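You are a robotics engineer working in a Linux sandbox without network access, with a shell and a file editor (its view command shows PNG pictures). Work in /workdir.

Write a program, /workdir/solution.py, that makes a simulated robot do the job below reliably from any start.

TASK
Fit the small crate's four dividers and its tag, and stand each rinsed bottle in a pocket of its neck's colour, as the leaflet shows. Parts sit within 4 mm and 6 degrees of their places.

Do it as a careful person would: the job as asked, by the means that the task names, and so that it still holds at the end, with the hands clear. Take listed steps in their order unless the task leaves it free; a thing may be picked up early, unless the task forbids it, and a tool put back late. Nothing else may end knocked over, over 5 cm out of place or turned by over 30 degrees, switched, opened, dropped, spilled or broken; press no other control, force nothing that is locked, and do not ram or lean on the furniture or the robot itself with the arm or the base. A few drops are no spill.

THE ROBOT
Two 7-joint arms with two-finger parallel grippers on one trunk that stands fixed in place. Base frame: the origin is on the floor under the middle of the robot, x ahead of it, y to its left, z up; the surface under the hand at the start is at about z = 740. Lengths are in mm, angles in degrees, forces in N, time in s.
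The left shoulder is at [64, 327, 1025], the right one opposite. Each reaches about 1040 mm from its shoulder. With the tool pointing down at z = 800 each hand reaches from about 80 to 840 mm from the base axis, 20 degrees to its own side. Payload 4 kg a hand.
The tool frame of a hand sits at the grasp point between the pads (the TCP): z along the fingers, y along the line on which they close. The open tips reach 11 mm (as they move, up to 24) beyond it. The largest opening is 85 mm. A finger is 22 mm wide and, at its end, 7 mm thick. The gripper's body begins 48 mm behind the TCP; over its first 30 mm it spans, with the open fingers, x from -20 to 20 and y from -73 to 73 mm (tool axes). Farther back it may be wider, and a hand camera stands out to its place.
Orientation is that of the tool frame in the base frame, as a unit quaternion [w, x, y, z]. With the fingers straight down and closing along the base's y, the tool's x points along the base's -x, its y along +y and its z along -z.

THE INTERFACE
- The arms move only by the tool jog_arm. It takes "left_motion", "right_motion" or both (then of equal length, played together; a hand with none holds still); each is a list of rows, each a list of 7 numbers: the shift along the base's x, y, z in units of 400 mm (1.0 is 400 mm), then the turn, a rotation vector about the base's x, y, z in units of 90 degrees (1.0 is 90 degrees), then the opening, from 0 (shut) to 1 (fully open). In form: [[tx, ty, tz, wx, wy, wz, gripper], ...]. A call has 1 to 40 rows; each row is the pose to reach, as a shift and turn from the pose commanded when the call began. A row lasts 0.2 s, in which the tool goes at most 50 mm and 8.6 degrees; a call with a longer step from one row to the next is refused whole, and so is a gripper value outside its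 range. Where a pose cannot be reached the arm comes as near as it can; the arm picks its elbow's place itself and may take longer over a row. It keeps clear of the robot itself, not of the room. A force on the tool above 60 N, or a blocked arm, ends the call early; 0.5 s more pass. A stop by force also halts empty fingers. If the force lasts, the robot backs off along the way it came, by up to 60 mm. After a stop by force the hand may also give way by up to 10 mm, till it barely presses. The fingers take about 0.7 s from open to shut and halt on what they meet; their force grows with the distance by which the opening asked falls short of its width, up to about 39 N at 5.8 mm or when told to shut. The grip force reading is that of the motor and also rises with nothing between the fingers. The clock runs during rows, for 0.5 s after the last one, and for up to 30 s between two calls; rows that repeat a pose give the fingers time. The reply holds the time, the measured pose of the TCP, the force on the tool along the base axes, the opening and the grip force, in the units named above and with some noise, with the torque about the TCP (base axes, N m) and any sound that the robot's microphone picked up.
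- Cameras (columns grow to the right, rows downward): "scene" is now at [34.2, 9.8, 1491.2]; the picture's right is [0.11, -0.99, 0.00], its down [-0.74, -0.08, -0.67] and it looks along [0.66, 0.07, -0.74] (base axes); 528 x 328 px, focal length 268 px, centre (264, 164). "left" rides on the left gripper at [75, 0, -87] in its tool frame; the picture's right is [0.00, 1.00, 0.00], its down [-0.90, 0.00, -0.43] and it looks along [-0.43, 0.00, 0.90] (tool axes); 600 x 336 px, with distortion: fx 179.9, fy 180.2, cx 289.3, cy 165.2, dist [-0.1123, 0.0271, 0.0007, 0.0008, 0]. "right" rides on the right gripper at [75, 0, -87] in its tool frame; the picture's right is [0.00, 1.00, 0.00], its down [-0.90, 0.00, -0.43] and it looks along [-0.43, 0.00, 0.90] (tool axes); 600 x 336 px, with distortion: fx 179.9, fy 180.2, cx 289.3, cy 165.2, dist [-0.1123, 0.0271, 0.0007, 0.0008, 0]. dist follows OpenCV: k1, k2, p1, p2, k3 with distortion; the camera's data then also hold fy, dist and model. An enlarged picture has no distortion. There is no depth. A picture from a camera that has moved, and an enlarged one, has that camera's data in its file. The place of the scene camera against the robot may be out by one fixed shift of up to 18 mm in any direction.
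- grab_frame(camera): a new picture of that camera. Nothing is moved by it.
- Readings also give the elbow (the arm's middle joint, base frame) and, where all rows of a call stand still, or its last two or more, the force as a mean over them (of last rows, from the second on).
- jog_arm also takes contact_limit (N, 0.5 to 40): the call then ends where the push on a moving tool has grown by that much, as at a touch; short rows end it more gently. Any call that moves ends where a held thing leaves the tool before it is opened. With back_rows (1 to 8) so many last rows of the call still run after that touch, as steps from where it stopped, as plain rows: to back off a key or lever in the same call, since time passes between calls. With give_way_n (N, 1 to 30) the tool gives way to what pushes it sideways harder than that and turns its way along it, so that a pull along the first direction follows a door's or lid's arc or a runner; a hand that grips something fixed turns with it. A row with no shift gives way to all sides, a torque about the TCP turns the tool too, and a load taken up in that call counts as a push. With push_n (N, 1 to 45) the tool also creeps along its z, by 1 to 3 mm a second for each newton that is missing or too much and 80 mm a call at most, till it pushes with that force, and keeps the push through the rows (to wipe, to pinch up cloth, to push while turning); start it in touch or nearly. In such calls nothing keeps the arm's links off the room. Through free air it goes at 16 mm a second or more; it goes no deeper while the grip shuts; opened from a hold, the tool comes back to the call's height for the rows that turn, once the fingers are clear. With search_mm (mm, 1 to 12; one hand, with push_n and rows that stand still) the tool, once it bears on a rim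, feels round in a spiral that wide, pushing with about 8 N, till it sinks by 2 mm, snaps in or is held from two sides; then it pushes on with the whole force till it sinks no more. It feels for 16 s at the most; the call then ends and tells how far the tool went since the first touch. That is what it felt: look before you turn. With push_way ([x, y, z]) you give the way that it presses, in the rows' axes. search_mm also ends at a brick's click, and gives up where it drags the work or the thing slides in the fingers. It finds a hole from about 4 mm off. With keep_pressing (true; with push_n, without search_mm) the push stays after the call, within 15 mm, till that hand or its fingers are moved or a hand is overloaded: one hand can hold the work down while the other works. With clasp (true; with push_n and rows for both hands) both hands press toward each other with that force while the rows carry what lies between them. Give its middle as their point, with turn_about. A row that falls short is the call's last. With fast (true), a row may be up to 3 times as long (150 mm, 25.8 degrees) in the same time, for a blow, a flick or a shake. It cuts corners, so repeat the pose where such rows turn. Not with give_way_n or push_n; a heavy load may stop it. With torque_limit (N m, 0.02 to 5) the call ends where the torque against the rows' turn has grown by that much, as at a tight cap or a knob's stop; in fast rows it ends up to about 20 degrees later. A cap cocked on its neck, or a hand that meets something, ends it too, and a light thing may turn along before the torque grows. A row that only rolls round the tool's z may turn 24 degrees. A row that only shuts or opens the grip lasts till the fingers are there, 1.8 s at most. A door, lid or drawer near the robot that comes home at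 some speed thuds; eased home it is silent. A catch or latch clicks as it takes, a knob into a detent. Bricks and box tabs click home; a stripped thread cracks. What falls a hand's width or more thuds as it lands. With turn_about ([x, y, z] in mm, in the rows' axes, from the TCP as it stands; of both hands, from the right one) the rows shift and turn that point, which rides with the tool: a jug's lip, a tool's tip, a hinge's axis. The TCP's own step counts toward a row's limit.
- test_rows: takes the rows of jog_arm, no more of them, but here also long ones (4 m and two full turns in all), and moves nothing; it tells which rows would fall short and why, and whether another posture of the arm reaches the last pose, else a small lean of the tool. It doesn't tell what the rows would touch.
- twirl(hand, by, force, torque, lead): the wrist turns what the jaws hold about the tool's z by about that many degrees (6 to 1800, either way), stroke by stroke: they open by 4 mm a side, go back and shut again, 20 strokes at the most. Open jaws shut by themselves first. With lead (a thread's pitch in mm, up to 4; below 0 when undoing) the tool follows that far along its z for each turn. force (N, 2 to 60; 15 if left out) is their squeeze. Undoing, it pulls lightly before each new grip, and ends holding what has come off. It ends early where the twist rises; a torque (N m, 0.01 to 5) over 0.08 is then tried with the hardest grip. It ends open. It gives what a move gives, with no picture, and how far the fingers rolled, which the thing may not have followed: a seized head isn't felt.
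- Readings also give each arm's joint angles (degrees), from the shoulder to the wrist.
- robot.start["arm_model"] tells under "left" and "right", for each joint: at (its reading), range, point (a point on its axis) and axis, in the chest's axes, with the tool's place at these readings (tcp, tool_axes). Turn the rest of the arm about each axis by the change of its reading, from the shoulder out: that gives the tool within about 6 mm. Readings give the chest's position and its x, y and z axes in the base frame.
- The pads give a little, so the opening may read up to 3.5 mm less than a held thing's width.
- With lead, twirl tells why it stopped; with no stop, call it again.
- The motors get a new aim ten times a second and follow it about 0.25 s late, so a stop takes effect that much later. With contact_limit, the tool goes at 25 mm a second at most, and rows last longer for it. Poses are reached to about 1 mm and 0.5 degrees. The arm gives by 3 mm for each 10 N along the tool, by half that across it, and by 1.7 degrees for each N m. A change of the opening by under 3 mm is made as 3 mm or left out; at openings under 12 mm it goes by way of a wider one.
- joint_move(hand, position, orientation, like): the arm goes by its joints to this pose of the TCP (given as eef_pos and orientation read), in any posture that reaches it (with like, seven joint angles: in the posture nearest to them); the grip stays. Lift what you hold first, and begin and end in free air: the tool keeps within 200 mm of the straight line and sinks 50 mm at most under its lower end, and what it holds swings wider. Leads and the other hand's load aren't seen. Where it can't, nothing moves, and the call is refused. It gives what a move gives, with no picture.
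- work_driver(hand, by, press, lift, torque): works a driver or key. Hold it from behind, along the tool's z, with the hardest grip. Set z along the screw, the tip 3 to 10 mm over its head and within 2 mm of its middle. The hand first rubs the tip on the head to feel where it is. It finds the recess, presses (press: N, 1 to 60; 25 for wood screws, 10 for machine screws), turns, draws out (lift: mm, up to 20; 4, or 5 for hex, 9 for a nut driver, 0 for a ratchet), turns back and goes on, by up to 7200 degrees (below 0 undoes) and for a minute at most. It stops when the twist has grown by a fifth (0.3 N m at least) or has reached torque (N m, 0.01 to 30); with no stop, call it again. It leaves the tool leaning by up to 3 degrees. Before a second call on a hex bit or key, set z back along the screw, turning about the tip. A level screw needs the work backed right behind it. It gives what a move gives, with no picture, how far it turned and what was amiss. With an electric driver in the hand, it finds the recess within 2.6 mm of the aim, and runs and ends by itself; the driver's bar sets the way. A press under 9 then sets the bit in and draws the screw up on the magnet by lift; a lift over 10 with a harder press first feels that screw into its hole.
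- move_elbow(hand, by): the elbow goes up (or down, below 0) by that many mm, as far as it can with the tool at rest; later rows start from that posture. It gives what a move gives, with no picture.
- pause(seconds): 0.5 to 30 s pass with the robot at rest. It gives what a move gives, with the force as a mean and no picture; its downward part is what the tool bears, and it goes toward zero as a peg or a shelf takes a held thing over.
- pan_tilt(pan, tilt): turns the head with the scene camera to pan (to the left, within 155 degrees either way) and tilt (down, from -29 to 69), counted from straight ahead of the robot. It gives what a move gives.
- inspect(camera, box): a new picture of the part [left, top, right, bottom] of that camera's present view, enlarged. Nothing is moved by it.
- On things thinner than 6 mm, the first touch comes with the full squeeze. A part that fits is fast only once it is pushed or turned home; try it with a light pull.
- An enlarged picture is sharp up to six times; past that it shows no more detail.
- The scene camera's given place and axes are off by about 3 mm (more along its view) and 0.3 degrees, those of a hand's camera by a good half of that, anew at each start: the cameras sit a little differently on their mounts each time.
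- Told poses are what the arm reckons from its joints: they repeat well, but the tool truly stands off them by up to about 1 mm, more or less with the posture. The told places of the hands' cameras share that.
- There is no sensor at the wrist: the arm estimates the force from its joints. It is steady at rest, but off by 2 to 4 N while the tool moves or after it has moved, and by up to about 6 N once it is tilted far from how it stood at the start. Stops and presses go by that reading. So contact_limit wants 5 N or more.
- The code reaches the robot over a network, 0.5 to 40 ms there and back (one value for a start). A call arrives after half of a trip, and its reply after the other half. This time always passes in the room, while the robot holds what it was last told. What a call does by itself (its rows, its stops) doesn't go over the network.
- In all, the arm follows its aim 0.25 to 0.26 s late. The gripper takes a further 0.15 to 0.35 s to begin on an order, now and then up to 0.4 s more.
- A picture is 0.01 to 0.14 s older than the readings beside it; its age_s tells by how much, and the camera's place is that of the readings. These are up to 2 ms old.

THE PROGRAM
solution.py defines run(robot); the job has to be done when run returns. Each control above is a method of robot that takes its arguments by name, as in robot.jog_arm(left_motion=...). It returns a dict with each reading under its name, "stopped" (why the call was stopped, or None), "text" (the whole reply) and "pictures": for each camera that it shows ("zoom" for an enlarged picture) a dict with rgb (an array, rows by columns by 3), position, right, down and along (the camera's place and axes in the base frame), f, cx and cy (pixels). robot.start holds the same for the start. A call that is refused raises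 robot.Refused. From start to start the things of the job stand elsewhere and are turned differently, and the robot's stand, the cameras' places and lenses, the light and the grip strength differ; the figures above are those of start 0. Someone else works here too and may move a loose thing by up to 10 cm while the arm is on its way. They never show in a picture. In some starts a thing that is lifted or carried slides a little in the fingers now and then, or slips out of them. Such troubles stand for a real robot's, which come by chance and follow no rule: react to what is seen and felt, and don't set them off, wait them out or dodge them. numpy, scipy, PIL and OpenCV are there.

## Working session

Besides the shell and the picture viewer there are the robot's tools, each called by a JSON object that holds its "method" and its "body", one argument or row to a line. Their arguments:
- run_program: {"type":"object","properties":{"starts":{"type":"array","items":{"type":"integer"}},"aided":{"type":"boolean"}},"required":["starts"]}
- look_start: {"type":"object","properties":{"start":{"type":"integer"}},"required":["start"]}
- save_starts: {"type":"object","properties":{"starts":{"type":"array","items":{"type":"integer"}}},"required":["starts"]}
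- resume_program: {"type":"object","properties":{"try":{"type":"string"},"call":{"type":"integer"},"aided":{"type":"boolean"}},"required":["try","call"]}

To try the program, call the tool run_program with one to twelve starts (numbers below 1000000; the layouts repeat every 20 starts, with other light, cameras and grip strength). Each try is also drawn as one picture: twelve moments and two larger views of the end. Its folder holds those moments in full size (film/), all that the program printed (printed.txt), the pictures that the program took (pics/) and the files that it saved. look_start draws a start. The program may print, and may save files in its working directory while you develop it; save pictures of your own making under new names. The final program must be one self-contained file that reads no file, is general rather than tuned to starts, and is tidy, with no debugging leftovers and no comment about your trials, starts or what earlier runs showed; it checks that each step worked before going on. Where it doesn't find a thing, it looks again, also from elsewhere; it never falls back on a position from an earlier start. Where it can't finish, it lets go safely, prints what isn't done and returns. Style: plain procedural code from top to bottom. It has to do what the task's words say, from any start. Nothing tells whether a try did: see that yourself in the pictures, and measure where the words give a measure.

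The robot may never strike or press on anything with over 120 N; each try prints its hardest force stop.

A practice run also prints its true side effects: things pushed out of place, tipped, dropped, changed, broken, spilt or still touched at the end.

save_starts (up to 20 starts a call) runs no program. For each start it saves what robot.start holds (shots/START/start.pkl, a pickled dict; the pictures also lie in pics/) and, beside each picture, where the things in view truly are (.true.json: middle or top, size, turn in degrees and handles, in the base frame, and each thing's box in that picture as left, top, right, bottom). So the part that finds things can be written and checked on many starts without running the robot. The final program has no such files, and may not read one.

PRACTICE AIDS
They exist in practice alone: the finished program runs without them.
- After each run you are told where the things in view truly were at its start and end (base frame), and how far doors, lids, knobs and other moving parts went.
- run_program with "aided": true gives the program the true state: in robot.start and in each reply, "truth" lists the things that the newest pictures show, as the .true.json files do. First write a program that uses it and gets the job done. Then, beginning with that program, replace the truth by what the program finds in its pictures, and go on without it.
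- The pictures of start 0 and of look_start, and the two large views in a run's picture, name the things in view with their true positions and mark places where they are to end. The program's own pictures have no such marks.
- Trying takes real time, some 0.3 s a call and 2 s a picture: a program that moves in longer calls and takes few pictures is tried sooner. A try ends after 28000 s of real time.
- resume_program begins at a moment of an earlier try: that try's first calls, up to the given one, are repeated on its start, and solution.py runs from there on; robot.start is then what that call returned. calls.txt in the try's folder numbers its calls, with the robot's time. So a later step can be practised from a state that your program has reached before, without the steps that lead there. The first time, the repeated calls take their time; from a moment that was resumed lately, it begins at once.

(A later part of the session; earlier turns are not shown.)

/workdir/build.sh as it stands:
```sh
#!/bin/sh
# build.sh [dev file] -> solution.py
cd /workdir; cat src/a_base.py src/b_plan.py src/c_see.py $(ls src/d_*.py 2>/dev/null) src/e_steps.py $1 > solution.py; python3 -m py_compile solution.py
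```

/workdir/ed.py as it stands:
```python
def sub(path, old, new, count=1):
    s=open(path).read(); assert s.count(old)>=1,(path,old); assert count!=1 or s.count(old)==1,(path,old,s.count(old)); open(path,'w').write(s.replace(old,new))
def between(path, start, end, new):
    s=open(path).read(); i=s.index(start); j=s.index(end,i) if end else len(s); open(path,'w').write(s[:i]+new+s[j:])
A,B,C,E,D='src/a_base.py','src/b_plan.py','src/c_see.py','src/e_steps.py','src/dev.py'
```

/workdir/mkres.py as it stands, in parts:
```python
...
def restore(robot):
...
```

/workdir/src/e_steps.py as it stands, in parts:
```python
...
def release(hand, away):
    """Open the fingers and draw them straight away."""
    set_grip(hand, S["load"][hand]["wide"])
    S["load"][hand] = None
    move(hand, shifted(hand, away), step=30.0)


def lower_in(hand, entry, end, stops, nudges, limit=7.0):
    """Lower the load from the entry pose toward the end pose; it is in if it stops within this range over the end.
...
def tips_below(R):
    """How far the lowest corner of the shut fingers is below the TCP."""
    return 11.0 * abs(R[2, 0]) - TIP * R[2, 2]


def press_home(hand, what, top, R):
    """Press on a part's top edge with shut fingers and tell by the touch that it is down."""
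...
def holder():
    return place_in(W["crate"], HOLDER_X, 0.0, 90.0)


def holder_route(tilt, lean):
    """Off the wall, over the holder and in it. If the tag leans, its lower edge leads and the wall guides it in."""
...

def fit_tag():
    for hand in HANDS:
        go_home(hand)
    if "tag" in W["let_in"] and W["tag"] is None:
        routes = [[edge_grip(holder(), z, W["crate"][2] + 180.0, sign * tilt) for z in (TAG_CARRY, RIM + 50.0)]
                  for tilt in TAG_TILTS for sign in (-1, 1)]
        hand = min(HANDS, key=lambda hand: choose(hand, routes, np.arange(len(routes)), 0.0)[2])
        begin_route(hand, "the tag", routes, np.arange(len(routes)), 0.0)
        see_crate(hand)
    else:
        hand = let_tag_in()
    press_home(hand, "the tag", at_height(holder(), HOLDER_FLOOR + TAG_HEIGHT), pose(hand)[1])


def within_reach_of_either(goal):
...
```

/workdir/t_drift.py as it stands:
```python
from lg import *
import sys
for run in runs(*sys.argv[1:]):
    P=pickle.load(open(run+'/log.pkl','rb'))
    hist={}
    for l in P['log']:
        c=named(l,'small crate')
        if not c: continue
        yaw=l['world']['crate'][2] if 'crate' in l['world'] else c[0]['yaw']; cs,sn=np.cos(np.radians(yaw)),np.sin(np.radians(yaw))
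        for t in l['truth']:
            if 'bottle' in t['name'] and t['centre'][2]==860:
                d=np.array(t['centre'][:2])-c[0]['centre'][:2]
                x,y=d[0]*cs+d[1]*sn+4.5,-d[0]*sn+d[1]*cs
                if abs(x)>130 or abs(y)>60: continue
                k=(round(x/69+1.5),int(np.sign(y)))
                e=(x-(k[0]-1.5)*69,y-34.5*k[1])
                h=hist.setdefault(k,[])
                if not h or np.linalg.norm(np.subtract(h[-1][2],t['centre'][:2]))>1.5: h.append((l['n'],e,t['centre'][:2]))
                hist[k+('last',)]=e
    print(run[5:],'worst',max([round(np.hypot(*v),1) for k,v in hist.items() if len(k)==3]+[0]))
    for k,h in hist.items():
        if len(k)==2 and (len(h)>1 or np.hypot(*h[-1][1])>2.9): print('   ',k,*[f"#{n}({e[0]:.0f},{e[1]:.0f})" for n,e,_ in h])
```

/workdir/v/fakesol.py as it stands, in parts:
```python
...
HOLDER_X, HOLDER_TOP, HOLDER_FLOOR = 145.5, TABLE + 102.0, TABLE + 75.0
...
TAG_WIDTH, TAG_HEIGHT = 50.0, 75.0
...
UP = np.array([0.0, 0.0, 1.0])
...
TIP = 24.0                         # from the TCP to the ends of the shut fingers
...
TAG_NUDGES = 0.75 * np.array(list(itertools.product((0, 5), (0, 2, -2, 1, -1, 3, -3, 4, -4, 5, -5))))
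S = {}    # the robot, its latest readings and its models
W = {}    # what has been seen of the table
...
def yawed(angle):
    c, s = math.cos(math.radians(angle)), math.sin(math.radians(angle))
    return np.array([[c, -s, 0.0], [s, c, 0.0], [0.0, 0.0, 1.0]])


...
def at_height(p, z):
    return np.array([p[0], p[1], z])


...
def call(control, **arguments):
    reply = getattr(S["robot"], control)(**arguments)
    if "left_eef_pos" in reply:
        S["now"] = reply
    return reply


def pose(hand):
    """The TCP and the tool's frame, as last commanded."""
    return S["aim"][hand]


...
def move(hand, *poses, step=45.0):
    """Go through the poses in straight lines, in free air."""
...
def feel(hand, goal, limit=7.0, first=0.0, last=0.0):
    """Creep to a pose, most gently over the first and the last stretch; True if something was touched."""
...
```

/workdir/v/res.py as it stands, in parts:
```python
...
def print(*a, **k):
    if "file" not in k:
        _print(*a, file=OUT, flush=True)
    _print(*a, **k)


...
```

```bash
cd /workdir && export OMP_NUM_THREADS=1; for d in runs/027*; do echo "== $d $(grep -c MISS $d/log.txt) looks in pockets"; awk '/CRATE .* the tag/{f=1} f' $d/log.txt | grep -E "lim|INSIDE crate tag|HELD|CRATE" | sed 's/q=\[[^]]*\]//; s/M=\[[^]]*\]//; s/stopped in row/STOP/' | cut -c1-100; done; python3 t_drift.py 027; grep -h "HELD crate tag" runs/027*/log.txt
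```

```text
== runs/027_start220 15 looks in pockets
CRATE left the tag [ 1.3 -0.1  0.2] 0.13 0.15 0.57 0.58 SCENE
  #624 t=872.0 jog l p=[598.9, 136.9, 887.2] F=[-5.8, -2.9, 9.4]  o=50.0  lim 
  #629 t=879.7 jog l p=[600.3, 137.1, 914.2] F=[-2.6, 0.0, 0.8]  o=0.0  lim STOP 7 (left hand): the 
INSIDE crate tag [603.0, 141.0, 852.0] -55.0 0  call 635
== runs/027_start221 16 looks in pockets
CRATE left the tag [-0.  -2.   0.3] 0.17 0.11 0.56 0.56 SCENE
  #638 t=902.3 jog l p=[695.1, 265.1, 886.7] F=[-0.4, 1.7, -0.5]  o=50.1  lim STOP 18 (left hand): t
  #643 t=909.9 jog l p=[693.9, 264.0, 913.6] F=[-1.2, 2.1, 0.1]  o=0.0  lim STOP 9 (left hand): the 
INSIDE crate tag [693.0, 260.0, 853.0] 165.0 2  call 649
== runs/027_start223 12 looks in pockets
CRATE left the tag [-0.   0.8 -0.5] 0.16 0.16 0.51 0.51 SCENE
  #583 t=811.9 jog l p=[688.0, 131.6, 890.9] F=[1.6, 0.0, 2.8]  o=49.9  lim STOP 18 (left hand): the
  #588 t=819.8 jog l p=[688.8, 130.8, 913.5] F=[-0.2, -0.9, 2.6]  o=0.0  lim STOP 9 (left hand): the
INSIDE crate tag [690.0, 136.0, 852.0] -11.0 0  call 594
== runs/027_start231 15 looks in pockets
CRATE right the tag [-0.2  0.3 -0.1] 0.16 0.20 0.67 0.67 SCENE
  #584 t=828.8 jog r p=[709.8, -43.3, 887.0] F=[-4.6, -3.0, 8.2]  o=50.0  lim 
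  #589 t=836.6 jog r p=[710.7, -47.8, 912.4] F=[-0.4, 0.2, 0.8]  o=0.0  lim STOP 7 (right hand): the
INSIDE crate tag [709.0, -39.0, 853.0] 6.0 0  call 595
== runs/027_start233 12 looks in pockets
CRATE left the tag [-1.  -0.9 -0. ] 0.16 0.09 0.55 0.55 SCENE
  #542 t=789.5 jog l p=[698.7, 365.3, 886.5] F=[1.2, 0.1, 2.3]  o=49.9  lim STOP 18 (left hand): the
  #547 t=797.6 jog l p=[697.3, 364.3, 914.4] F=[0.9, -2.1, 2.2]  o=0.0  lim STOP 9 (left hand): the 
INSIDE crate tag [698.0, 364.0, 853.0] 168.0 4  call 553
== runs/027_start239 11 looks in pockets
CRATE right the tag [-0.3  0.3 -0.3] 0.17 0.17 0.61 0.61 SCENE
  #521 t=745.2 jog r p=[616.2, -34.0, 887.2] F=[0.0, -2.6, -0.8]  o=50.0  lim STOP 18 (right hand): 
  #526 t=752.9 jog r p=[617.5, -32.9, 914.3] F=[-0.6, -1.4, -0.2]  o=0.0  lim STOP 9 (right hand): t
INSIDE crate tag [617.0, -30.0, 852.0] -180.0 0  call 532
027_start220 worst 2.3
    (0, 1) #218(-4,4) #234(-0,1)
    (0, -1) #280(2,2) #296(-0,1)
    (1, 1) #330(-3,3) #346(-2,2)
    (1, -1) #385(2,2) #401(-1,0)
    (2, 1) #430(-2,3) #446(-1,1)
    (3, 1) #520(-2,-3) #536(-1,2)
    (3, -1) #576(2,1) #592(0,1)
027_start221 worst 2.7
    (0, -1) #211(0,-4) #227(3,-3) #243(-2,-2)
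    (0, 1) #299(-0,1) #315(0,-0)
    (1, 1) #390(0,-4) #406(0,-1)
    (2, -1) #446(-3,2) #462(-1,-0)
    (2, 1) #503(-1,-4) #519(1,-2)
    (3, 1) #590(4,3) #606(-0,-0)
027_start223 worst 2.2
    (0, 1) #242(1,3) #274(-1,1)
    (1, 1) #341(-1,3) #357(0,1)
    (1, -1) #397(3,1) #413(-0,1)
027_start231 worst 1.6
    (0, 1) #185(0,2) #201(0,0)
    (0, -1) #240(0,-4) #256(1,1)
    (1, 1) #285(1,4) #301(-0,1)
    (1, -1) #346(-2,-4) #362(0,0)
    (2, 1) #392(2,4) #408(0,1)
    (3, 1) #480(2,-3) #496(1,-0)
    (3, -1) #536(-2,-4) #552(-0,-0)
027_start233 worst 2.3
    (1, -1) #282(-2,-3) #298(-0,-2)
    (1, 1) #338(1,2) #354(0,-2)
    (2, -1) #382(1,-3)
027_start239 worst 2.7
    (1, 1) #261(2,-1) #277(-0,1)
    (1, -1) #316(3,-1) #332(0,1)
    (2, 1) #363(-1,3) #379(1,2)
HELD crate tag [595.0, 135.0, 905.0] -54.0 0 [-0.3 -0.2 35.5] call 617
HELD crate tag [695.0, 270.0, 906.0] 166.0 0 [-1.1  1.2 34.3] call 631
HELD crate tag [688.0, 127.0, 901.0] -12.0 0 [-1.7  0.3 39.3] call 576
HELD crate tag [710.0, -47.0, 905.0] 7.0 0 [-9.4  0.3 34.2] call 577
HELD crate tag [699.0, 370.0, 906.0] 168.0 0 [-1.5  0.2 34.3] call 535
HELD crate tag [617.0, -40.0, 906.0] -180.0 0 [ 2.3 -0.4 34.1] call 514
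```

```bash
cd /workdir && python3 - <<'EOF'
from ed import *
sub(E,'''def fit_tag():
''','''def straighten_tag(hand):
    """The tag can lean out in its holder: push its top to the wall with the side of the shut fingers."""
    (p, R), out = pose(hand), yawed(W["crate"][2])[:, 0]
    corner = TIP * R[:, 2] - FINGER_HALF * np.sign(R[:, 0] @ out) * R[:, 0]
    goal = at_height(holder(), HOLDER_FLOOR + TAG_HEIGHT - 8.0) + 2.0 * out - corner
    move(hand, (at_height(goal, p[2] - 10.0) + 11.0 * out, R), (goal + 11.0 * out, R), step=20.0)
    feel(hand, (goal, R), last=11.0)
    move(hand, (goal + 6.0 * out + 30.0 * UP, R), step=20.0)


def fit_tag():
''')
sub(E,'''HOLDER_FLOOR + TAG_HEIGHT), pose(hand)[1])
''','''HOLDER_FLOOR + TAG_HEIGHT), pose(hand)[1])
    straighten_tag(hand)
''')
sub(E,'''return 11.0 * abs(R[2, 0])''','''return FINGER_HALF * abs(R[2, 0])''')
sub(A,'''UNFIT = ''','''FINGER_HALF = 11.0                 # of a finger's width
UNFIT = ''')
EOF
cat > src/p_tag5.py <<'EOF'

def run(robot):
    hand = restore(robot)
    crate0 = W["crate"].copy()
    ex, ey = yawed(W["crate"][2]).T[:2]
    tilt = 10 if pose(hand)[1][:, 0] @ ex < 0 else -10
    def tag(what):
        call("pause", seconds=1.0)
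        tr = [t for t in call("grab_frame", camera=hand)["truth"] + call("grab_frame", camera="scene")["truth"] if t["name"] == "crate tag"][0]
        print(what, (tr["centre"] - at_height(crate0, 0)) @ yawed(crate0[2]), tr["tilt"], np.array(S["now"][hand + "_contact_force"]) @ yawed(crate0[2]))
    W["crate"] = crate0 + 4.5 * ex - 0.7 * ey
    beside, entry, (p, R) = holder_route(tilt, 5.5)
    move(hand, beside, step=20.0)
    lower_in(hand, entry, (p - 7.0 * UP, R), (2.5, 18.0), TAG_NUDGES * (np.sign(tilt), 1.0), limit=11.0)
    tag("in")
    release(hand, UP * 40.0)
    tag("released")
    W["crate"] = crate0
    press_home(hand, "the tag", at_height(holder(), HOLDER_FLOOR + TAG_HEIGHT), pose(hand)[1])
    tag("pressed")
    for dx in (3, 1.5, 0, -1.5, -3):
        W["crate"] = crate0 + dx * ex
        straighten_tag(hand)
        tag(f"straightened {dx}")
        move(hand, (at_height(pose(hand)[0], 944), R))
EOF
python3 mkres.py 022_start219 src/p_tag5.py
```

```text
call 666 right
```

{"method": "resume_program", "body": {
  "try": "022_start219",
  "call": 666,
  "aided": true
}}

```text
start 219: the program ran to its end; ended at 975 s after 58 calls; force stops 0; side effects: none; picture: runs/028_start219/film.png
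truly, at the start (base frame, mm): small crate middle [617.0, 112.0, 800.0], turned -90.0 degrees; long divider middle [481.0, 109.0, 803.0], turned -97.0 degrees; short divider middle [457.0, 192.0, 803.0], turned -97.0 degrees; short divider middle [438.0, 33.0, 803.0], turned -97.0 degrees; short divider middle [423.0, 196.0, 803.0], turned -97.0 degrees; crate tag middle [404.0, 37.0, 785.0], turned -97.0 degrees; green-necked bottle middle [608.0, -249.0, 772.0], turned 90.0 degrees; green-necked bottle middle [660.0, 328.0, 854.0], turned 139.0 degrees; orange-necked bottle middle [608.0, -401.0, 772.0], turned -90.0 degrees; orange-necked bottle middle [484.0, 361.0, 854.0], turned 1.0 degrees; pink-necked bottle middle [616.0, -173.0, 772.0], turned 90.0 degrees; pink-necked bottle middle [648.0, 518.0, 854.0], turned -166.0 degrees; purple-necked bottle middle [616.0, -325.0, 772.0], turned 90.0 degrees; purple-necked bottle middle [495.0, 477.0, 854.0], turned 163.0 degrees; small tub middle [612.0, -287.0, 775.0], turned -90.0 degrees; divider rack middle [447.0, 113.0, 753.0], turned -97.0 degrees
truly, at the end (base frame, mm): small crate middle [617.0, 112.0, 800.0], turned -90.0 degrees; long divider middle [617.0, 116.0, 801.0], turned -91.0 degrees; short divider middle [617.0, 47.0, 801.0], turned 0.0 degrees; short divider middle [618.0, 186.0, 801.0], turned 180.0 degrees; short divider middle [617.0, 116.0, 801.0], turned 180.0 degrees; crate tag middle [616.0, -29.0, 853.0], turned 180.0 degrees; green-necked bottle middle [583.0, 220.0, 860.0], turned -11.0 degrees; green-necked bottle middle [652.0, 219.0, 860.0], turned 132.0 degrees; orange-necked bottle middle [582.0, 151.0, 860.0], turned 94.0 degrees; orange-necked bottle middle [653.0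, 151.0, 860.0], turned -43.0 degrees; pink-necked bottle middle [584.0, 83.0, 860.0], turned 159.0 degrees; pink-necked bottle middle [651.0, 83.0, 860.0], turned 24.0 degrees; purple-necked bottle middle [582.0, 14.0, 860.0], turned 124.0 degrees; purple-necked bottle middle [655.0, 14.0, 860.0], turned 91.0 degrees; small tub middle [612.0, -287.0, 775.0], turned -90.0 degrees; divider rack middle [447.0, 113.0, 753.0], turned -97.0 degrees
in [148.6  -1.2 853. ] 3 [-3.1 -1.9  2. ]
released [148.6  -1.2 853. ] 3 [ 1.7 -1.1  1. ]
pressed [148.6  -1.2 853. ] 3 [ 1.5 -0.6  0.4]
straightened 3 [146.6  -1.2 852. ] 0 [-0.1 -1.9  1.5]
straightened 1.5 [146.6  -1.2 852. ] 0 [0.9 0.1 0.1]
straightened 0 [146.6  -1.2 852. ] 0 [ 0.3 -2.2  0.4]
straightened -1.5 [145.6  -1.2 853. ] 3 [ 1.8 -1.8  0.1]
straightened -3 [145.6  -1.2 853. ] 3 [ 1.1  0.3 -1.3]
```

```bash
cd /workdir && ./build.sh && awk 'length>120' solution.py; wc solution.py; python3 - <<'EOF'
import ast,re
src=open('solution.py').read(); t=ast.parse(src)
names=[n.name for n in t.body if isinstance(n,ast.FunctionDef)]+[x.id for n in t.body if isinstance(n,ast.Assign) for tg in n.targets for x in ast.walk(tg) if isinstance(x,ast.Name)]
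print('unused:',[n for n in names if len(re.findall(r'\b'+n+r'\b',src))<2], 'dups:',{n for n in names if names.count(n)>1})
print(re.findall(r'.*(?:open\(|pickle|truth|print\().*',src))
EOF
cp solution.py sol_029.py
```

```text
 1854 11935 90970 solution.py
unused: [] dups: set()
['                print(f"While clearing the {hand} hand: {trouble}")', '            print(f"Setback with {what}: {trouble}")', '    print("Not done: " + ", ".join(undone) if undone else "The dividers, the bottles and the tag are in the crate.")']
```

{"method": "run_program", "body": {
  "starts": [240,241,242,243,244,245,246,247,248,249,250,251]
}}

```text
start 240: the program ran to its end; ended at 836 s after 587 calls; force stops 0; side effects: none; picture: runs/029_start240/film.png
truly, at the start (base frame, mm): small crate middle [759.0, 243.0, 800.0], turned -175.0 degrees; long divider middle [510.0, 144.0, 803.0], turned -89.0 degrees; short divider middle [475.0, 223.0, 803.0], turned -89.0 degrees; short divider middle [478.0, 63.0, 803.0], turned -89.0 degrees; short divider middle [441.0, 223.0, 803.0], turned -89.0 degrees; crate tag middle [444.0, 63.0, 785.0], turned -89.0 degrees; green-necked bottle middle [599.0, -194.0, 772.0], turned 98.0 degrees; green-necked bottle middle [847.0, 444.0, 854.0], turned -62.0 degrees; orange-necked bottle middle [620.0, -345.0, 772.0], turned -82.0 degrees; orange-necked bottle middle [507.0, 419.0, 854.0], turned 63.0 degrees; pink-necked bottle middle [597.0, -118.0, 772.0], turned 98.0 degrees; pink-necked bottle middle [675.0, 543.0, 854.0], turned -168.0 degrees; purple-necked bottle middle [617.0, -268.0, 772.0], turned 98.0 degrees; purple-necked bottle middle [746.0, 417.0, 854.0], turned 20.0 degrees; small tub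 middle [608.0, -231.0, 775.0], turned -82.0 degrees; divider rack middle [476.0, 143.0, 753.0], turned -89.0 degrees
truly, at the end (base frame, mm): small crate middle [721.0, 221.0, 800.0], turned -145.0 degrees; long divider middle [724.0, 223.0, 801.0], turned -145.0 degrees; short divider middle [781.0, 264.0, 801.0], turned -54.0 degrees; short divider middle [724.0, 223.0, 801.0], turned 126.0 degrees; short divider middle [668.0, 182.0, 801.0], turned -55.0 degrees; crate tag middle [605.0, 137.0, 852.0], turned -54.0 degrees; green-necked bottle middle [789.0, 311.0, 860.0], turned -13.0 degrees; green-necked bottle middle [830.0, 256.0, 860.0], turned -51.0 degrees; orange-necked bottle middle [734.0, 271.0, 860.0], turned 131.0 degrees; orange-necked bottle middle [774.0, 215.0, 860.0], turned 40.0 degrees; pink-necked bottle middle [677.0, 231.0, 860.0], turned -159.0 degrees; pink-necked bottle middle [717.0, 174.0, 860.0], turned 134.0 degrees; purple-necked bottle middle [619.0, 190.0, 860.0], turned 166.0 degrees; purple-necked bottle middle [662.0, 136.0, 860.0], turned 19.0 degrees
truly, parts that move: marble slides from 0 (shut) to 53 (open) mm: -0 at the start, -0 to -0 on the way, -0 at the end
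The dividers, the bottles and the tag are in the crate.

start 241: the program ran to its end; ended at 862 s after 583 calls; force stops 0; side effects: none; picture: runs/029_start241/film.png
truly, at the start (base frame, mm): small crate middle [639.0, 139.0, 800.0], turned 1.0 degrees; long divider middle [438.0, 137.0, 803.0], turned -94.0 degrees; short divider middle [409.0, 219.0, 803.0], turned -94.0 degrees; short divider middle [399.0, 59.0, 803.0], turned -94.0 degrees; short divider middle [375.0, 221.0, 803.0], turned -94.0 degrees; crate tag middle [365.0, 61.0, 785.0], turned -94.0 degrees; green-necked bottle middle [530.0, -214.0, 772.0], turned 87.0 degrees; green-necked bottle middle [461.0, 354.0, 854.0], turned 79.0 degrees; orange-necked bottle middle [521.0, -366.0, 772.0], turned -93.0 degrees; orange-necked bottle middle [356.0, 345.0, 854.0], turned 171.0 degrees; pink-necked bottle middle [542.0, -139.0, 772.0], turned 87.0 degrees; pink-necked bottle middle [577.0, 305.0, 854.0], turned 96.0 degrees; purple-necked bottle middle [533.0, -291.0, 772.0], turned 87.0 degrees; purple-necked bottle middle [371.0, 453.0, 854.0], turned -125.0 degrees; divider rack middle [404.0, 139.0, 753.0], turned -94.0 degrees; small tub middle [532.0, -253.0, 775.0], turned -93.0 degrees
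truly, at the end (base frame, mm): small crate middle [655.0, 124.0, 800.0], turned 75.0 degrees; long divider middle [653.0, 120.0, 801.0], turned -105.0 degrees; short divider middle [654.0, 120.0, 801.0], turned 165.0 degrees; short divider middle [636.0, 53.0, 801.0], turned 165.0 degrees; short divider middle [672.0, 187.0, 801.0], turned -15.0 degrees; crate tag middle [692.0, 261.0, 853.0], turned 165.0 degrees; green-necked bottle middle [593.0, 29.0, 860.0], turned -29.0 degrees; green-necked bottle middle [662.0, 10.0, 860.0], turned 13.0 degrees; orange-necked bottle middle [613.0, 95.0, 860.0], turned 167.0 degrees; orange-necked bottle middle [681.0, 77.0, 860.0], turned 14.0 degrees; pink-necked bottle middle [631.0, 162.0, 860.0], turned -119.0 degrees; pink-necked bottle middle [698.0, 145.0, 860.0], turned 37.0 degrees; purple-necked bottle middle [648.0, 228.0, 860.0], turned 120.0 degrees; purple-necked bottle middle [716.0, 211.0, 860.0], turned -157.0 degrees
truly, parts that move: marble slides from 0 (shut) to 53 (open) mm: -0 at the start, -0 to -0 on the way, -0 at the end
The dividers, the bottles and the tag are in the crate.

start 242: the program ran to its end; ended at 245 s after 252 calls; force stops 0; side effects: none; picture: runs/029_start242/film.png
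truly, at the start (base frame, mm): small crate middle [595.0, 151.0, 800.0], turned -92.0 degrees; long divider middle [430.0, 95.0, 803.0], turned -101.0 degrees; short divider middle [412.0, 180.0, 803.0], turned -101.0 degrees; short divider middle [381.0, 23.0, 803.0], turned -101.0 degrees; short divider middle [378.0, 187.0, 803.0], turned -101.0 degrees; crate tag middle [347.0, 30.0, 785.0], turned -101.0 degrees; green-necked bottle middle [564.0, -251.0, 772.0], turned 87.0 degrees; green-necked bottle middle [424.0, 366.0, 854.0], turned 123.0 degrees; orange-necked bottle middle [558.0, -403.0, 772.0], turned -93.0 degrees; orange-necked bottle middle [590.0, 478.0, 854.0], turned -168.0 degrees; pink-necked bottle middle [576.0, -176.0, 772.0], turned 87.0 degrees; pink-necked bottle middle [553.0, 354.0, 854.0], turned -106.0 degrees; purple-necked bottle middle [569.0, -328.0, 772.0], turned 87.0 degrees; purple-necked bottle middle [458.0, 470.0, 854.0], turned -68.0 degrees; small tub middle [567.0, -290.0, 775.0], turned -93.0 degrees; divider rack middle [396.0, 101.0, 753.0], turned -101.0 degrees
truly, at the end (base frame, mm): small crate middle [596.0, 151.0, 800.0], turned -92.0 degrees; long divider middle [460.0, 90.0, 780.0], turned -94.0 degrees; short divider middle [403.0, 181.0, 803.0], turned -100.0 degrees; short divider middle [380.0, 23.0, 803.0], turned -100.0 degrees; short divider middle [371.0, 187.0, 803.0], turned -100.0 degrees; crate tag middle [346.0, 29.0, 785.0], turned -100.0 degrees; green-necked bottle middle [564.0, -251.0, 772.0], turned 87.0 degrees; green-necked bottle middle [424.0, 366.0, 854.0], turned 123.0 degrees; orange-necked bottle middle [558.0, -403.0, 772.0], turned -93.0 degrees; orange-necked bottle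 middle [590.0, 478.0, 854.0], turned -168.0 degrees; pink-necked bottle middle [576.0, -176.0, 772.0], turned 87.0 degrees; pink-necked bottle middle [553.0, 354.0, 854.0], turned -106.0 degrees; purple-necked bottle middle [569.0, -328.0, 772.0], turned 87.0 degrees; purple-necked bottle middle [458.0, 470.0, 854.0], turned -68.0 degrees
Setback with the long divider: stopped in row 6 (left hand): the held thing left the tool; the commanded pose is now the measured one
Setback with the long divider: the long divider is not in the rack
Setback with the long divider: the long divider is not in the rack
Setback with the long divider: the long divider is not in the rack
Setback with the long divider: the long divider is not in the rack
Not done: the long divider, short divider 1, short divider 2, short divider 3, green bottle 1, green bottle 2, orange bottle 1, orange bottle 2, pink bottle 1, pink bottle 2, purple bottle 1, purple bottle 2, the tag

start 243: the program ran to its end; ended at 834 s after 585 calls; force stops 0; side effects: none; picture: runs/029_start243/film.png
truly, at the start (base frame, mm): small crate middle [778.0, 255.0, 800.0], turned -87.0 degrees; long divider middle [567.0, 182.0, 803.0], turned -69.0 degrees; short divider middle [507.0, 244.0, 803.0], turned -69.0 degrees; short divider middle [564.0, 95.0, 803.0], turned -69.0 degrees; short divider middle [475.0, 232.0, 803.0], turned -69.0 degrees; crate tag middle [532.0, 83.0, 785.0], turned -69.0 degrees; green-necked bottle middle [588.0, -172.0, 772.0], turned 98.0 degrees; green-necked bottle middle [641.0, 549.0, 854.0], turned 113.0 degrees; orange-necked bottle middle [611.0, -322.0, 772.0], turned -82.0 degrees; orange-necked bottle middle [612.0, 385.0, 854.0], turned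 149.0 degrees; pink-necked bottle middle [585.0, -95.0, 772.0], turned 98.0 degrees; pink-necked bottle middle [737.0, 480.0, 854.0], turned 174.0 degrees; purple-necked bottle middle [607.0, -246.0, 772.0], turned 98.0 degrees; purple-necked bottle middle [520.0, 393.0, 854.0], turned 68.0 degrees; divider rack middle [535.0, 170.0, 753.0], turned -69.0 degrees; small tub middle [598.0, -209.0, 775.0], turned -82.0 degrees
truly, at the end (base frame, mm): small crate middle [718.0, 275.0, 800.0], turned -101.0 degrees; long divider middle [719.0, 279.0, 801.0], turned 79.0 degrees; short divider middle [720.0, 279.0, 801.0], turned -11.0 degrees; short divider middle [733.0, 347.0, 801.0], turned 169.0 degrees; short divider middle [706.0, 211.0, 801.0], turned -12.0 degrees; crate tag middle [690.0, 136.0, 852.0], turned -11.0 degrees; green-necked bottle middle [706.0, 387.0, 860.0], turned 4.0 degrees; green-necked bottle middle [774.0, 373.0, 860.0], turned 70.0 degrees; orange-necked bottle middle [691.0, 319.0, 860.0], turned 159.0 degrees; orange-necked bottle middle [760.0, 306.0, 860.0], turned 166.0 degrees; pink-necked bottle middle [679.0, 252.0, 860.0], turned 158.0 degrees; pink-necked bottle middle [747.0, 239.0, 860.0], turned 179.0 degrees; purple-necked bottle middle [665.0, 183.0, 860.0], turned -144.0 degrees; purple-necked bottle middle [733.0, 171.0, 860.0], turned 98.0 degrees
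truly, parts that move: marble slides from 0 (shut) to 53 (open) mm: -0 at the start, -0 to -0 on the way, -0 at the end
Setback with the long divider: stopped in row 5 (left hand): the held thing left the tool; the commanded pose is now the measured one
The dividers, the bottles and the tag are in the crate.

start 244: the program ran to its end; ended at 751 s after 507 calls; force stops 0; side effects: none; picture: runs/029_start244/film.png
truly, at the start (base frame, mm): small crate middle [529.0, 128.0, 800.0], turned -90.0 degrees; long divider middle [411.0, 158.0, 803.0], turned -88.0 degrees; short divider middle [373.0, 237.0, 803.0], turned -88.0 degrees; short divider middle [380.0, 77.0, 803.0], turned -88.0 degrees; short divider middle [339.0, 236.0, 803.0], turned -88.0 degrees; crate tag middle [346.0, 76.0, 785.0], turned -88.0 degrees; green-necked bottle middle [458.0, -219.0, 772.0], turned 91.0 degrees; green-necked bottle middle [466.0, 379.0, 854.0], turned -164.0 degrees; orange-necked bottle middle [461.0, -371.0, 772.0], turned -89.0 degrees; orange-necked bottle middle [649.0, 339.0, 854.0], turned -2.0 degrees; pink-necked bottle middle [465.0, -143.0, 772.0], turned 91.0 degrees; pink-necked bottle middle [599.0, 466.0, 854.0], turned 132.0 degrees; purple-necked bottle middle [468.0, -295.0, 772.0], turned 91.0 degrees; purple-necked bottle middle [308.0, 382.0, 854.0], turned -97.0 degrees; divider rack middle [377.0, 157.0, 753.0], turned -88.0 degrees; small tub middle [463.0, -257.0, 775.0], turned -89.0 degrees
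truly, at the end (base frame, mm): small crate middle [528.0, 128.0, 800.0], turned -90.0 degrees; long divider middle [528.0, 132.0, 801.0], turned -90.0 degrees; short divider middle [529.0, 132.0, 801.0], turned -180.0 degrees; short divider middle [529.0, 202.0, 801.0], turned 0.0 degrees; short divider middle [529.0, 63.0, 801.0], turned 0.0 degrees; crate tag middle [529.0, -15.0, 852.0], turned 0.0 degrees; green-necked bottle middle [494.0, 234.0, 860.0], turned -12.0 degrees; green-necked bottle middle [564.0, 234.0, 860.0], turned 178.0 degrees; orange-necked bottle middle [492.0, 167.0, 860.0], turned 98.0 degrees; orange-necked bottle middle [563.0, 166.0, 860.0], turned -44.0 degrees; pink-necked bottle middle [493.0, 97.0, 860.0], turned 152.0 degrees; pink-necked bottle middle [563.0, 96.0, 860.0], turned 118.0 degrees; purple-necked bottle middle [493.0, 29.0, 860.0], turned 145.0 degrees; purple-necked bottle middle [564.0, 28.0, 860.0], turned -164.0 degrees
truly, parts that move: marble slides from 0 (shut) to 53 (open) mm: -0 at the start, -0 to -0 on the way, -0 at the end
The dividers, the bottles and the tag are in the crate.

start 245: the program ran to its end; ended at 750 s after 496 calls; force stops 0; side effects: none; picture: runs/029_start245/film.png
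truly, at the start (base frame, mm): small crate middle [520.0, 119.0, 800.0], turned -100.0 degrees; long divider middle [378.0, 125.0, 803.0], turned -90.0 degrees; short divider middle [344.0, 205.0, 803.0], turned -90.0 degrees; short divider middle [344.0, 45.0, 803.0], turned -90.0 degrees; short divider middle [310.0, 205.0, 803.0], turned -90.0 degrees; crate tag middle [310.0, 45.0, 785.0], turned -90.0 degrees; green-necked bottle middle [454.0, -220.0, 772.0], turned 94.0 degrees; green-necked bottle middle [678.0, 265.0, 854.0], turned -84.0 degrees; orange-necked bottle middle [465.0, -372.0, 772.0], turned -86.0 degrees; orange-necked bottle middle [352.0, 365.0, 854.0], turned -14.0 degrees; pink-necked bottle middle [456.0, -144.0, 772.0], turned 94.0 degrees; pink-necked bottle middle [450.0, 383.0, 854.0], turned 6.0 degrees; purple-necked bottle middle [468.0, -295.0, 772.0], turned 94.0 degrees; purple-necked bottle middle [556.0, 507.0, 854.0], turned 142.0 degrees; divider rack middle [344.0, 125.0, 753.0], turned -90.0 degrees; small tub middle [461.0, -258.0, 775.0], turned -86.0 degrees
truly, at the end (base frame, mm): small crate middle [520.0, 120.0, 800.0], turned -100.0 degrees; long divider middle [521.0, 124.0, 801.0], turned -100.0 degrees; short divider middle [521.0, 124.0, 801.0], turned -10.0 degrees; short divider middle [534.0, 192.0, 801.0], turned 170.0 degrees; short divider middle [510.0, 55.0, 801.0], turned -11.0 degrees; crate tag middle [495.0, -21.0, 853.0], turned -10.0 degrees; green-necked bottle middle [504.0, 231.0, 860.0], turned -12.0 degrees; green-necked bottle middle [575.0, 220.0, 860.0], turned -89.0 degrees; orange-necked bottle middle [494.0, 164.0, 860.0], turned 167.0 degrees; orange-necked bottle middle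 [561.0, 152.0, 860.0], turned -91.0 degrees; pink-necked bottle middle [482.0, 97.0, 860.0], turned 156.0 degrees; pink-necked bottle middle [548.0, 84.0, 860.0], turned -78.0 degrees; purple-necked bottle middle [469.0, 29.0, 860.0], turned 118.0 degrees; purple-necked bottle middle [537.0, 17.0, 860.0], turned 90.0 degrees
truly, parts that move: marble slides from 0 (shut) to 53 (open) mm: -0 at the start, -0 to -0 on the way, -0 at the end
The dividers, the bottles and the tag are in the crate.

start 246: the program ran to its end; ended at 780 s after 560 calls; force stops 0; side effects: none; picture: runs/029_start246/film.png
truly, at the start (base frame, mm): small crate middle [547.0, 58.0, 800.0], turned -87.0 degrees; long divider middle [420.0, 77.0, 803.0], turned -92.0 degrees; short divider middle [389.0, 158.0, 803.0], turned -92.0 degrees; short divider middle [384.0, -2.0, 803.0], turned -92.0 degrees; short divider middle [355.0, 159.0, 803.0], turned -92.0 degrees; crate tag middle [350.0, -1.0, 785.0], turned -92.0 degrees; green-necked bottle middle [500.0, -277.0, 772.0], turned 87.0 degrees; green-necked bottle middle [780.0, 279.0, 854.0], turned -21.0 degrees; orange-necked bottle middle [492.0, -429.0, 772.0], turned -93.0 degrees; orange-necked bottle middle [463.0, 424.0, 854.0], turned 42.0 degrees; pink-necked bottle middle [512.0, -201.0, 772.0], turned 87.0 degrees; pink-necked bottle middle [463.0, 316.0, 854.0], turned -39.0 degrees; purple-necked bottle middle [504.0, -353.0, 772.0], turned 87.0 degrees; purple-necked bottle middle [593.0, 297.0, 854.0], turned -77.0 degrees; small tub middle [502.0, -315.0, 775.0], turned -93.0 degrees; divider rack middle [386.0, 78.0, 753.0], turned -92.0 degrees
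truly, at the end (base frame, mm): small crate middle [547.0, 58.0, 800.0], turned -87.0 degrees; long divider middle [547.0, 63.0, 801.0], turned -87.0 degrees; short divider middle [547.0, 62.0, 801.0], turned -177.0 degrees; short divider middle [543.0, 131.0, 801.0], turned 3.0 degrees; short divider middle [551.0, -6.0, 801.0], turned 3.0 degrees; crate tag middle [555.0, -83.0, 853.0], turned -177.0 degrees; green-necked bottle middle [508.0, 164.0, 860.0], turned -21.0 degrees; green-necked bottle middle [576.0, 169.0, 860.0], turned -35.0 degrees; orange-necked bottle middle [512.0, 95.0, 860.0], turned 85.0 degrees; orange-necked bottle middle [581.0, 98.0, 860.0], turned 30.0 degrees; pink-necked bottle middle [515.0, 27.0, 860.0], turned 175.0 degrees; pink-necked bottle middle [583.0, 31.0, 860.0], turned -91.0 degrees; purple-necked bottle middle [518.0, -44.0, 860.0], turned -140.0 degrees; purple-necked bottle middle [588.0, -38.0, 860.0], turned -133.0 degrees
truly, parts that move: marble slides from 0 (shut) to 53 (open) mm: -0 at the start, -0 to -0 on the way, -0 at the end
Setback with short divider 3: the divider is not where it was
The dividers, the bottles and the tag are in the crate.

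start 247: the program ran to its end; ended at 750 s after 521 calls; force stops 0; side effects: none; picture: runs/029_start247/film.png
truly, at the start (base frame, mm): small crate middle [489.0, 67.0, 800.0], turned -87.0 degrees; long divider middle [332.0, 67.0, 803.0], turned -89.0 degrees; short divider middle [296.0, 147.0, 803.0], turned -89.0 degrees; short divider middle [299.0, -13.0, 803.0], turned -89.0 degrees; short divider middle [262.0, 146.0, 803.0], turned -89.0 degrees; crate tag middle [265.0, -14.0, 785.0], turned -89.0 degrees; green-necked bottle middle [426.0, -266.0, 772.0], turned 97.0 degrees; green-necked bottle middle [390.0, 302.0, 854.0], turned -44.0 degrees; orange-necked bottle middle [444.0, -417.0, 772.0], turned -83.0 degrees; orange-necked bottle middle [273.0, 287.0, 854.0], turned -126.0 degrees; pink-necked bottle middle [424.0, -189.0, 772.0], turned 97.0 degrees; pink-necked bottle middle [573.0, 347.0, 854.0], turned -35.0 degrees; purple-necked bottle middle [443.0, -340.0, 772.0], turned 97.0 degrees; purple-necked bottle middle [273.0, 398.0, 854.0], turned -109.0 degrees; small tub middle [434.0, -303.0, 775.0], turned -83.0 degrees; leaflet middle [727.0, -286.0, 873.0], turned -89.0 degrees
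truly, at the end (base frame, mm): small crate middle [490.0, 67.0, 800.0], turned -87.0 degrees; long divider middle [490.0, 71.0, 801.0], turned -87.0 degrees; short divider middle [489.0, 71.0, 801.0], turned 3.0 degrees; short divider middle [486.0, 139.0, 801.0], turned 3.0 degrees; short divider middle [493.0, 2.0, 801.0], turned -177.0 degrees; crate tag middle [498.0, -75.0, 852.0], turned -178.0 degrees; green-necked bottle middle [450.0, 173.0, 860.0], turned -22.0 degrees; green-necked bottle middle [521.0, 176.0, 860.0], turned 17.0 degrees; orange-necked bottle middle [454.0, 104.0, 860.0], turned 80.0 degrees; orange-necked bottle middle [524.0, 108.0, 860.0], turned -159.0 degrees; pink-necked bottle middle [458.0, 35.0, 860.0], turned -179.0 degrees; pink-necked bottle middle [527.0, 39.0, 860.0], turned -93.0 degrees; purple-necked bottle middle [461.0, -34.0, 860.0], turned 138.0 degrees; purple-necked bottle middle [531.0, -30.0, 860.0], turned -164.0 degrees
truly, parts that move: marble slides from 0 (shut) to 53 (open) mm: -0 at the start, -0 to -0 on the way, -0 at the end
The dividers, the bottles and the tag are in the crate.

start 248: the program ran to its end; ended at 798 s after 553 calls; force stops 0; side effects: none; picture: runs/029_start248/film.png
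truly, at the start (base frame, mm): small crate middle [604.0, 35.0, 800.0], turned -91.0 degrees; long divider middle [443.0, 55.0, 803.0], turned -102.0 degrees; short divider middle [427.0, 141.0, 803.0], turned -102.0 degrees; short divider middle [394.0, -16.0, 803.0], turned -102.0 degrees; short divider middle [393.0, 148.0, 803.0], turned -102.0 degrees; crate tag middle [360.0, -9.0, 785.0], turned -102.0 degrees; green-necked bottle middle [529.0, -292.0, 772.0], turned 92.0 degrees; green-necked bottle middle [691.0, 246.0, 854.0], turned -134.0 degrees; orange-necked bottle middle [535.0, -444.0, 772.0], turned -88.0 degrees; orange-necked bottle middle [383.0, 401.0, 854.0], turned 123.0 degrees; pink-necked bottle middle [535.0, -216.0, 772.0], turned 92.0 degrees; pink-necked bottle middle [725.0, 361.0, 854.0], turned -79.0 degrees; purple-necked bottle middle [540.0, -368.0, 772.0], turned 92.0 degrees; purple-necked bottle middle [494.0, 354.0, 854.0], turned 140.0 degrees; divider rack middle [410.0, 62.0, 753.0], turned -102.0 degrees; small tub middle [535.0, -330.0, 775.0], turned -88.0 degrees
truly, at the end (base frame, mm): small crate middle [604.0, 35.0, 800.0], turned -91.0 degrees; long divider middle [603.0, 39.0, 801.0], turned -91.0 degrees; short divider middle [602.0, -30.0, 801.0], turned -1.0 degrees; short divider middle [605.0, 108.0, 801.0], turned 179.0 degrees; short divider middle [604.0, 40.0, 801.0], turned 179.0 degrees; crate tag middle [600.0, -109.0, 853.0], turned 179.0 degrees; green-necked bottle middle [571.0, 144.0, 860.0], turned -20.0 degrees; green-necked bottle middle [642.0, 143.0, 860.0], turned -144.0 degrees; orange-necked bottle middle [569.0, 74.0, 860.0], turned 86.0 degrees; orange-necked bottle middle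 [638.0, 73.0, 860.0], turned 61.0 degrees; pink-necked bottle middle [568.0, 4.0, 860.0], turned 152.0 degrees; pink-necked bottle middle [639.0, 5.0, 860.0], turned -131.0 degrees; purple-necked bottle middle [566.0, -62.0, 860.0], turned 142.0 degrees; purple-necked bottle middle [638.0, -65.0, 860.0], turned 81.0 degrees
truly, parts that move: marble slides from 0 (shut) to 53 (open) mm: -0 at the start, -0 to -0 on the way, -0 at the end
The dividers, the bottles and the tag are in the crate.

start 249: the program ran to its end; ended at 847 s after 580 calls; force stops 0; side effects: none; picture: runs/029_start249/film.png
truly, at the start (base frame, mm): small crate middle [679.0, 171.0, 800.0], turned -90.0 degrees; long divider middle [528.0, 175.0, 803.0], turned -90.0 degrees; short divider middle [494.0, 255.0, 803.0], turned -90.0 degrees; short divider middle [494.0, 95.0, 803.0], turned -90.0 degrees; short divider middle [460.0, 255.0, 803.0], turned -90.0 degrees; crate tag middle [460.0, 95.0, 785.0], turned -90.0 degrees; green-necked bottle middle [588.0, -154.0, 772.0], turned 86.0 degrees; green-necked bottle middle [837.0, 277.0, 854.0], turned -86.0 degrees; orange-necked bottle middle [577.0, -305.0, 772.0], turned -94.0 degrees; orange-necked bottle middle [550.0, 463.0, 854.0], turned 0.0 degrees; pink-necked bottle middle [601.0, -79.0, 772.0], turned 86.0 degrees; pink-necked bottle middle [791.0, 499.0, 854.0], turned 126.0 degrees; purple-necked bottle middle [590.0, -230.0, 772.0], turned 86.0 degrees; purple-necked bottle middle [465.0, 442.0, 854.0], turned 170.0 degrees; small tub middle [589.0, -192.0, 775.0], turned -94.0 degrees; divider rack middle [494.0, 175.0, 753.0], turned -90.0 degrees
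truly, at the end (base frame, mm): small crate middle [680.0, 171.0, 800.0], turned -90.0 degrees; long divider middle [680.0, 175.0, 801.0], turned -90.0 degrees; short divider middle [680.0, 106.0, 801.0], turned -180.0 degrees; short divider middle [680.0, 244.0, 801.0], turned 0.0 degrees; short divider middle [680.0, 175.0, 801.0], turned 0.0 degrees; crate tag middle [680.0, 28.0, 852.0], turned 0.0 degrees; green-necked bottle middle [645.0, 276.0, 860.0], turned -4.0 degrees; green-necked bottle middle [715.0, 280.0, 860.0], turned -112.0 degrees; orange-necked bottle middle [645.0, 210.0, 860.0], turned 168.0 degrees; orange-necked bottle middle [715.0, 210.0, 860.0], turned -71.0 degrees; pink-necked bottle middle [646.0, 139.0, 860.0], turned 168.0 degrees; pink-necked bottle middle [714.0, 141.0, 860.0], turned 18.0 degrees; purple-necked bottle middle [647.0, 72.0, 860.0], turned 133.0 degrees; purple-necked bottle middle [715.0, 71.0, 860.0], turned 107.0 degrees
truly, parts that move: marble slides from 0 (shut) to 53 (open) mm: -0 at the start, -0 to -0 on the way, -0 at the end
The dividers, the bottles and the tag are in the crate.

start 250: the program ran to its end; ended at 741 s after 507 calls; force stops 0; side effects: none; picture: runs/029_start250/film.png
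truly, at the start (base frame, mm): small crate middle [658.0, 140.0, 800.0], turned -174.0 degrees; long divider middle [459.0, 105.0, 803.0], turned -90.0 degrees; short divider middle [425.0, 185.0, 803.0], turned -90.0 degrees; short divider middle [425.0, 25.0, 803.0], turned -90.0 degrees; short divider middle [391.0, 185.0, 803.0], turned -90.0 degrees; crate tag middle [391.0, 25.0, 785.0], turned -90.0 degrees; green-necked bottle middle [587.0, -249.0, 772.0], turned 92.0 degrees; green-necked bottle middle [519.0, 360.0, 854.0], turned 98.0 degrees; orange-necked bottle middle [592.0, -401.0, 772.0], turned -88.0 degrees; orange-necked bottle middle [401.0, 313.0, 854.0], turned -170.0 degrees; pink-necked bottle middle [593.0, -173.0, 772.0], turned 92.0 degrees; pink-necked bottle middle [755.0, 361.0, 854.0], turned -55.0 degrees; purple-necked bottle middle [598.0, -325.0, 772.0], turned 92.0 degrees; purple-necked bottle middle [620.0, 375.0, 854.0], turned -97.0 degrees; divider rack middle [425.0, 105.0, 753.0], turned -90.0 degrees; small tub middle [593.0, -287.0, 775.0], turned -88.0 degrees
truly, at the end (base frame, mm): small crate middle [659.0, 140.0, 800.0], turned -174.0 degrees; long divider middle [663.0, 140.0, 801.0], turned -174.0 degrees; short divider middle [663.0, 140.0, 801.0], turned -84.0 degrees; short divider middle [732.0, 148.0, 801.0], turned -84.0 degrees; short divider middle [594.0, 132.0, 801.0], turned -84.0 degrees; crate tag middle [518.0, 123.0, 853.0], turned -84.0 degrees; green-necked bottle middle [762.0, 186.0, 860.0], turned -12.0 degrees; green-necked bottle middle [771.0, 118.0, 860.0], turned 80.0 degrees; orange-necked bottle middle [694.0, 178.0, 860.0], turned 105.0 degrees; orange-necked bottle middle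 [702.0, 110.0, 860.0], turned 125.0 degrees; pink-necked bottle middle [625.0, 171.0, 860.0], turned 174.0 degrees; pink-necked bottle middle [634.0, 102.0, 860.0], turned -80.0 degrees; purple-necked bottle middle [555.0, 164.0, 860.0], turned 136.0 degrees; purple-necked bottle middle [564.0, 96.0, 860.0], turned -133.0 degrees
truly, parts that move: marble slides from 0 (shut) to 53 (open) mm: -0 at the start, -0 to -0 on the way, -0 at the end
The dividers, the bottles and the tag are in the crate.

start 251: the program ran to its end; ended at 847 s after 592 calls; force stops 0; side effects: none; picture: runs/029_start251/film.png
truly, at the start (base frame, mm): small crate middle [694.0, 102.0, 800.0], turned -84.0 degrees; long divider middle [553.0, 107.0, 803.0], turned -95.0 degrees; short divider middle [527.0, 190.0, 803.0], turned -95.0 degrees; short divider middle [511.0, 31.0, 803.0], turned -95.0 degrees; short divider middle [493.0, 193.0, 803.0], turned -95.0 degrees; crate tag middle [478.0, 34.0, 785.0], turned -95.0 degrees; green-necked bottle middle [633.0, -283.0, 772.0], turned 88.0 degrees; green-necked bottle middle [563.0, 355.0, 854.0], turned -8.0 degrees; orange-necked bottle middle [627.0, -435.0, 772.0], turned -92.0 degrees; orange-necked bottle middle [472.0, 362.0, 854.0], turned 109.0 degrees; pink-necked bottle middle [644.0, -208.0, 772.0], turned 88.0 degrees; pink-necked bottle middle [711.0, 321.0, 854.0], turned -30.0 degrees; purple-necked bottle middle [638.0, -360.0, 772.0], turned 88.0 degrees; purple-necked bottle middle [788.0, 434.0, 854.0], turned -25.0 degrees; small tub middle [636.0, -321.0, 775.0], turned -92.0 degrees; divider rack middle [519.0, 111.0, 753.0], turned -95.0 degrees
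truly, at the end (base frame, mm): small crate middle [694.0, 102.0, 800.0], turned -84.0 degrees; long divider middle [693.0, 106.0, 801.0], turned -84.0 degrees; short divider middle [694.0, 106.0, 801.0], turned -174.0 degrees; short divider middle [687.0, 174.0, 801.0], turned 6.0 degrees; short divider middle [700.0, 38.0, 801.0], turned -174.0 degrees; crate tag middle [710.0, -39.0, 852.0], turned 7.0 degrees; green-necked bottle middle [648.0, 204.0, 860.0], turned -12.0 degrees; green-necked bottle middle [717.0, 214.0, 860.0], turned -20.0 degrees; orange-necked bottle middle [656.0, 137.0, 860.0], turned 95.0 degrees; orange-necked bottle middle [725.0, 145.0, 860.0], turned 38.0 degrees; pink-necked bottle middle [664.0, 68.0, 860.0], turned 161.0 degrees; pink-necked bottle middle [732.0, 76.0, 860.0], turned -76.0 degrees; purple-necked bottle middle [670.0, 1.0, 860.0], turned 151.0 degrees; purple-necked bottle middle [740.0, 7.0, 860.0], turned -109.0 degrees
truly, parts that move: marble slides from 0 (shut) to 53 (open) mm: -0 at the start, -0 to -0 on the way, -0 at the end
The dividers, the bottles and the tag are in the crate.
```

```bash
cd /workdir; ls runs/029_start242/film runs/029_start242/pics | tr '\n' ' ' | cut -c1-1500; grep -n "left the tool" -B6 -A3 runs/029_start242/calls.txt | cut -c1-200 | head -30
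```

```text
runs/029_start242/film: 00_0s.png 01_19s.png 02_44s.png 03_54s.png 04_71s.png 05_90s.png 06_106s.png 07_122s.png 08_159s.png 09_180s.png 10_217s.png 11_245s.png  runs/029_start242/pics: 000_left.json 000_left.png 000_right.json 000_right.png 000_scene.json 000_scene.png 007_scene.json 007_scene.png 008_zoom.json 008_zoom.png 009_zoom.json 009_zoom.png 010_zoom.json 010_zoom.png 011_zoom.json 011_zoom.png 012_zoom.json 012_zoom.png 013_zoom.json 013_zoom.png 014_zoom.json 014_zoom.png 015_zoom.json 015_zoom.png 016_zoom.json 016_zoom.png 021_right.json 021_right.png 022_zoom.json 022_zoom.png 026_right.json 026_right.png 027_zoom.json 027_zoom.png 031_right.json 031_right.png 032_zoom.json 032_zoom.png 037_scene.json 037_scene.png 038_zoom.json 038_zoom.png 041_scene.json 041_scene.png 042_zoom.json 042_zoom.png 043_zoom.json 043_zoom.png 044_zoom.json 044_zoom.png 045_zoom.json 045_zoom.png 046_zoom.json 046_zoom.png 047_zoom.json 047_zoom.png 048_zoom.json 048_zoom.png 049_zoom.json 049_zoom.png 050_zoom.json 050_zoom.png 055_left.json 055_left.png 056_zoom.json 056_zoom.png 060_left.json 060_left.png 061_zoom.json 061_zoom.png 065_left.json 065_left.png 066_zoom.json 066_zoom.png 070_scene.json 070_scene.png 071_zoom.json 071_zoom.png 077_left.json 077_left.png 078_zoom.json 078_zoom.png 079_zoom.json 079_zoom.png 093_scene.json 093_scene.png 094_zoom.json 094_zoom.png 095_zoom.json 095_zoom.png 096_zoom.json 096_zoom.png 097_zoom.json 097_zoom.png 098_zoom.json 098_zoom.pn
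```

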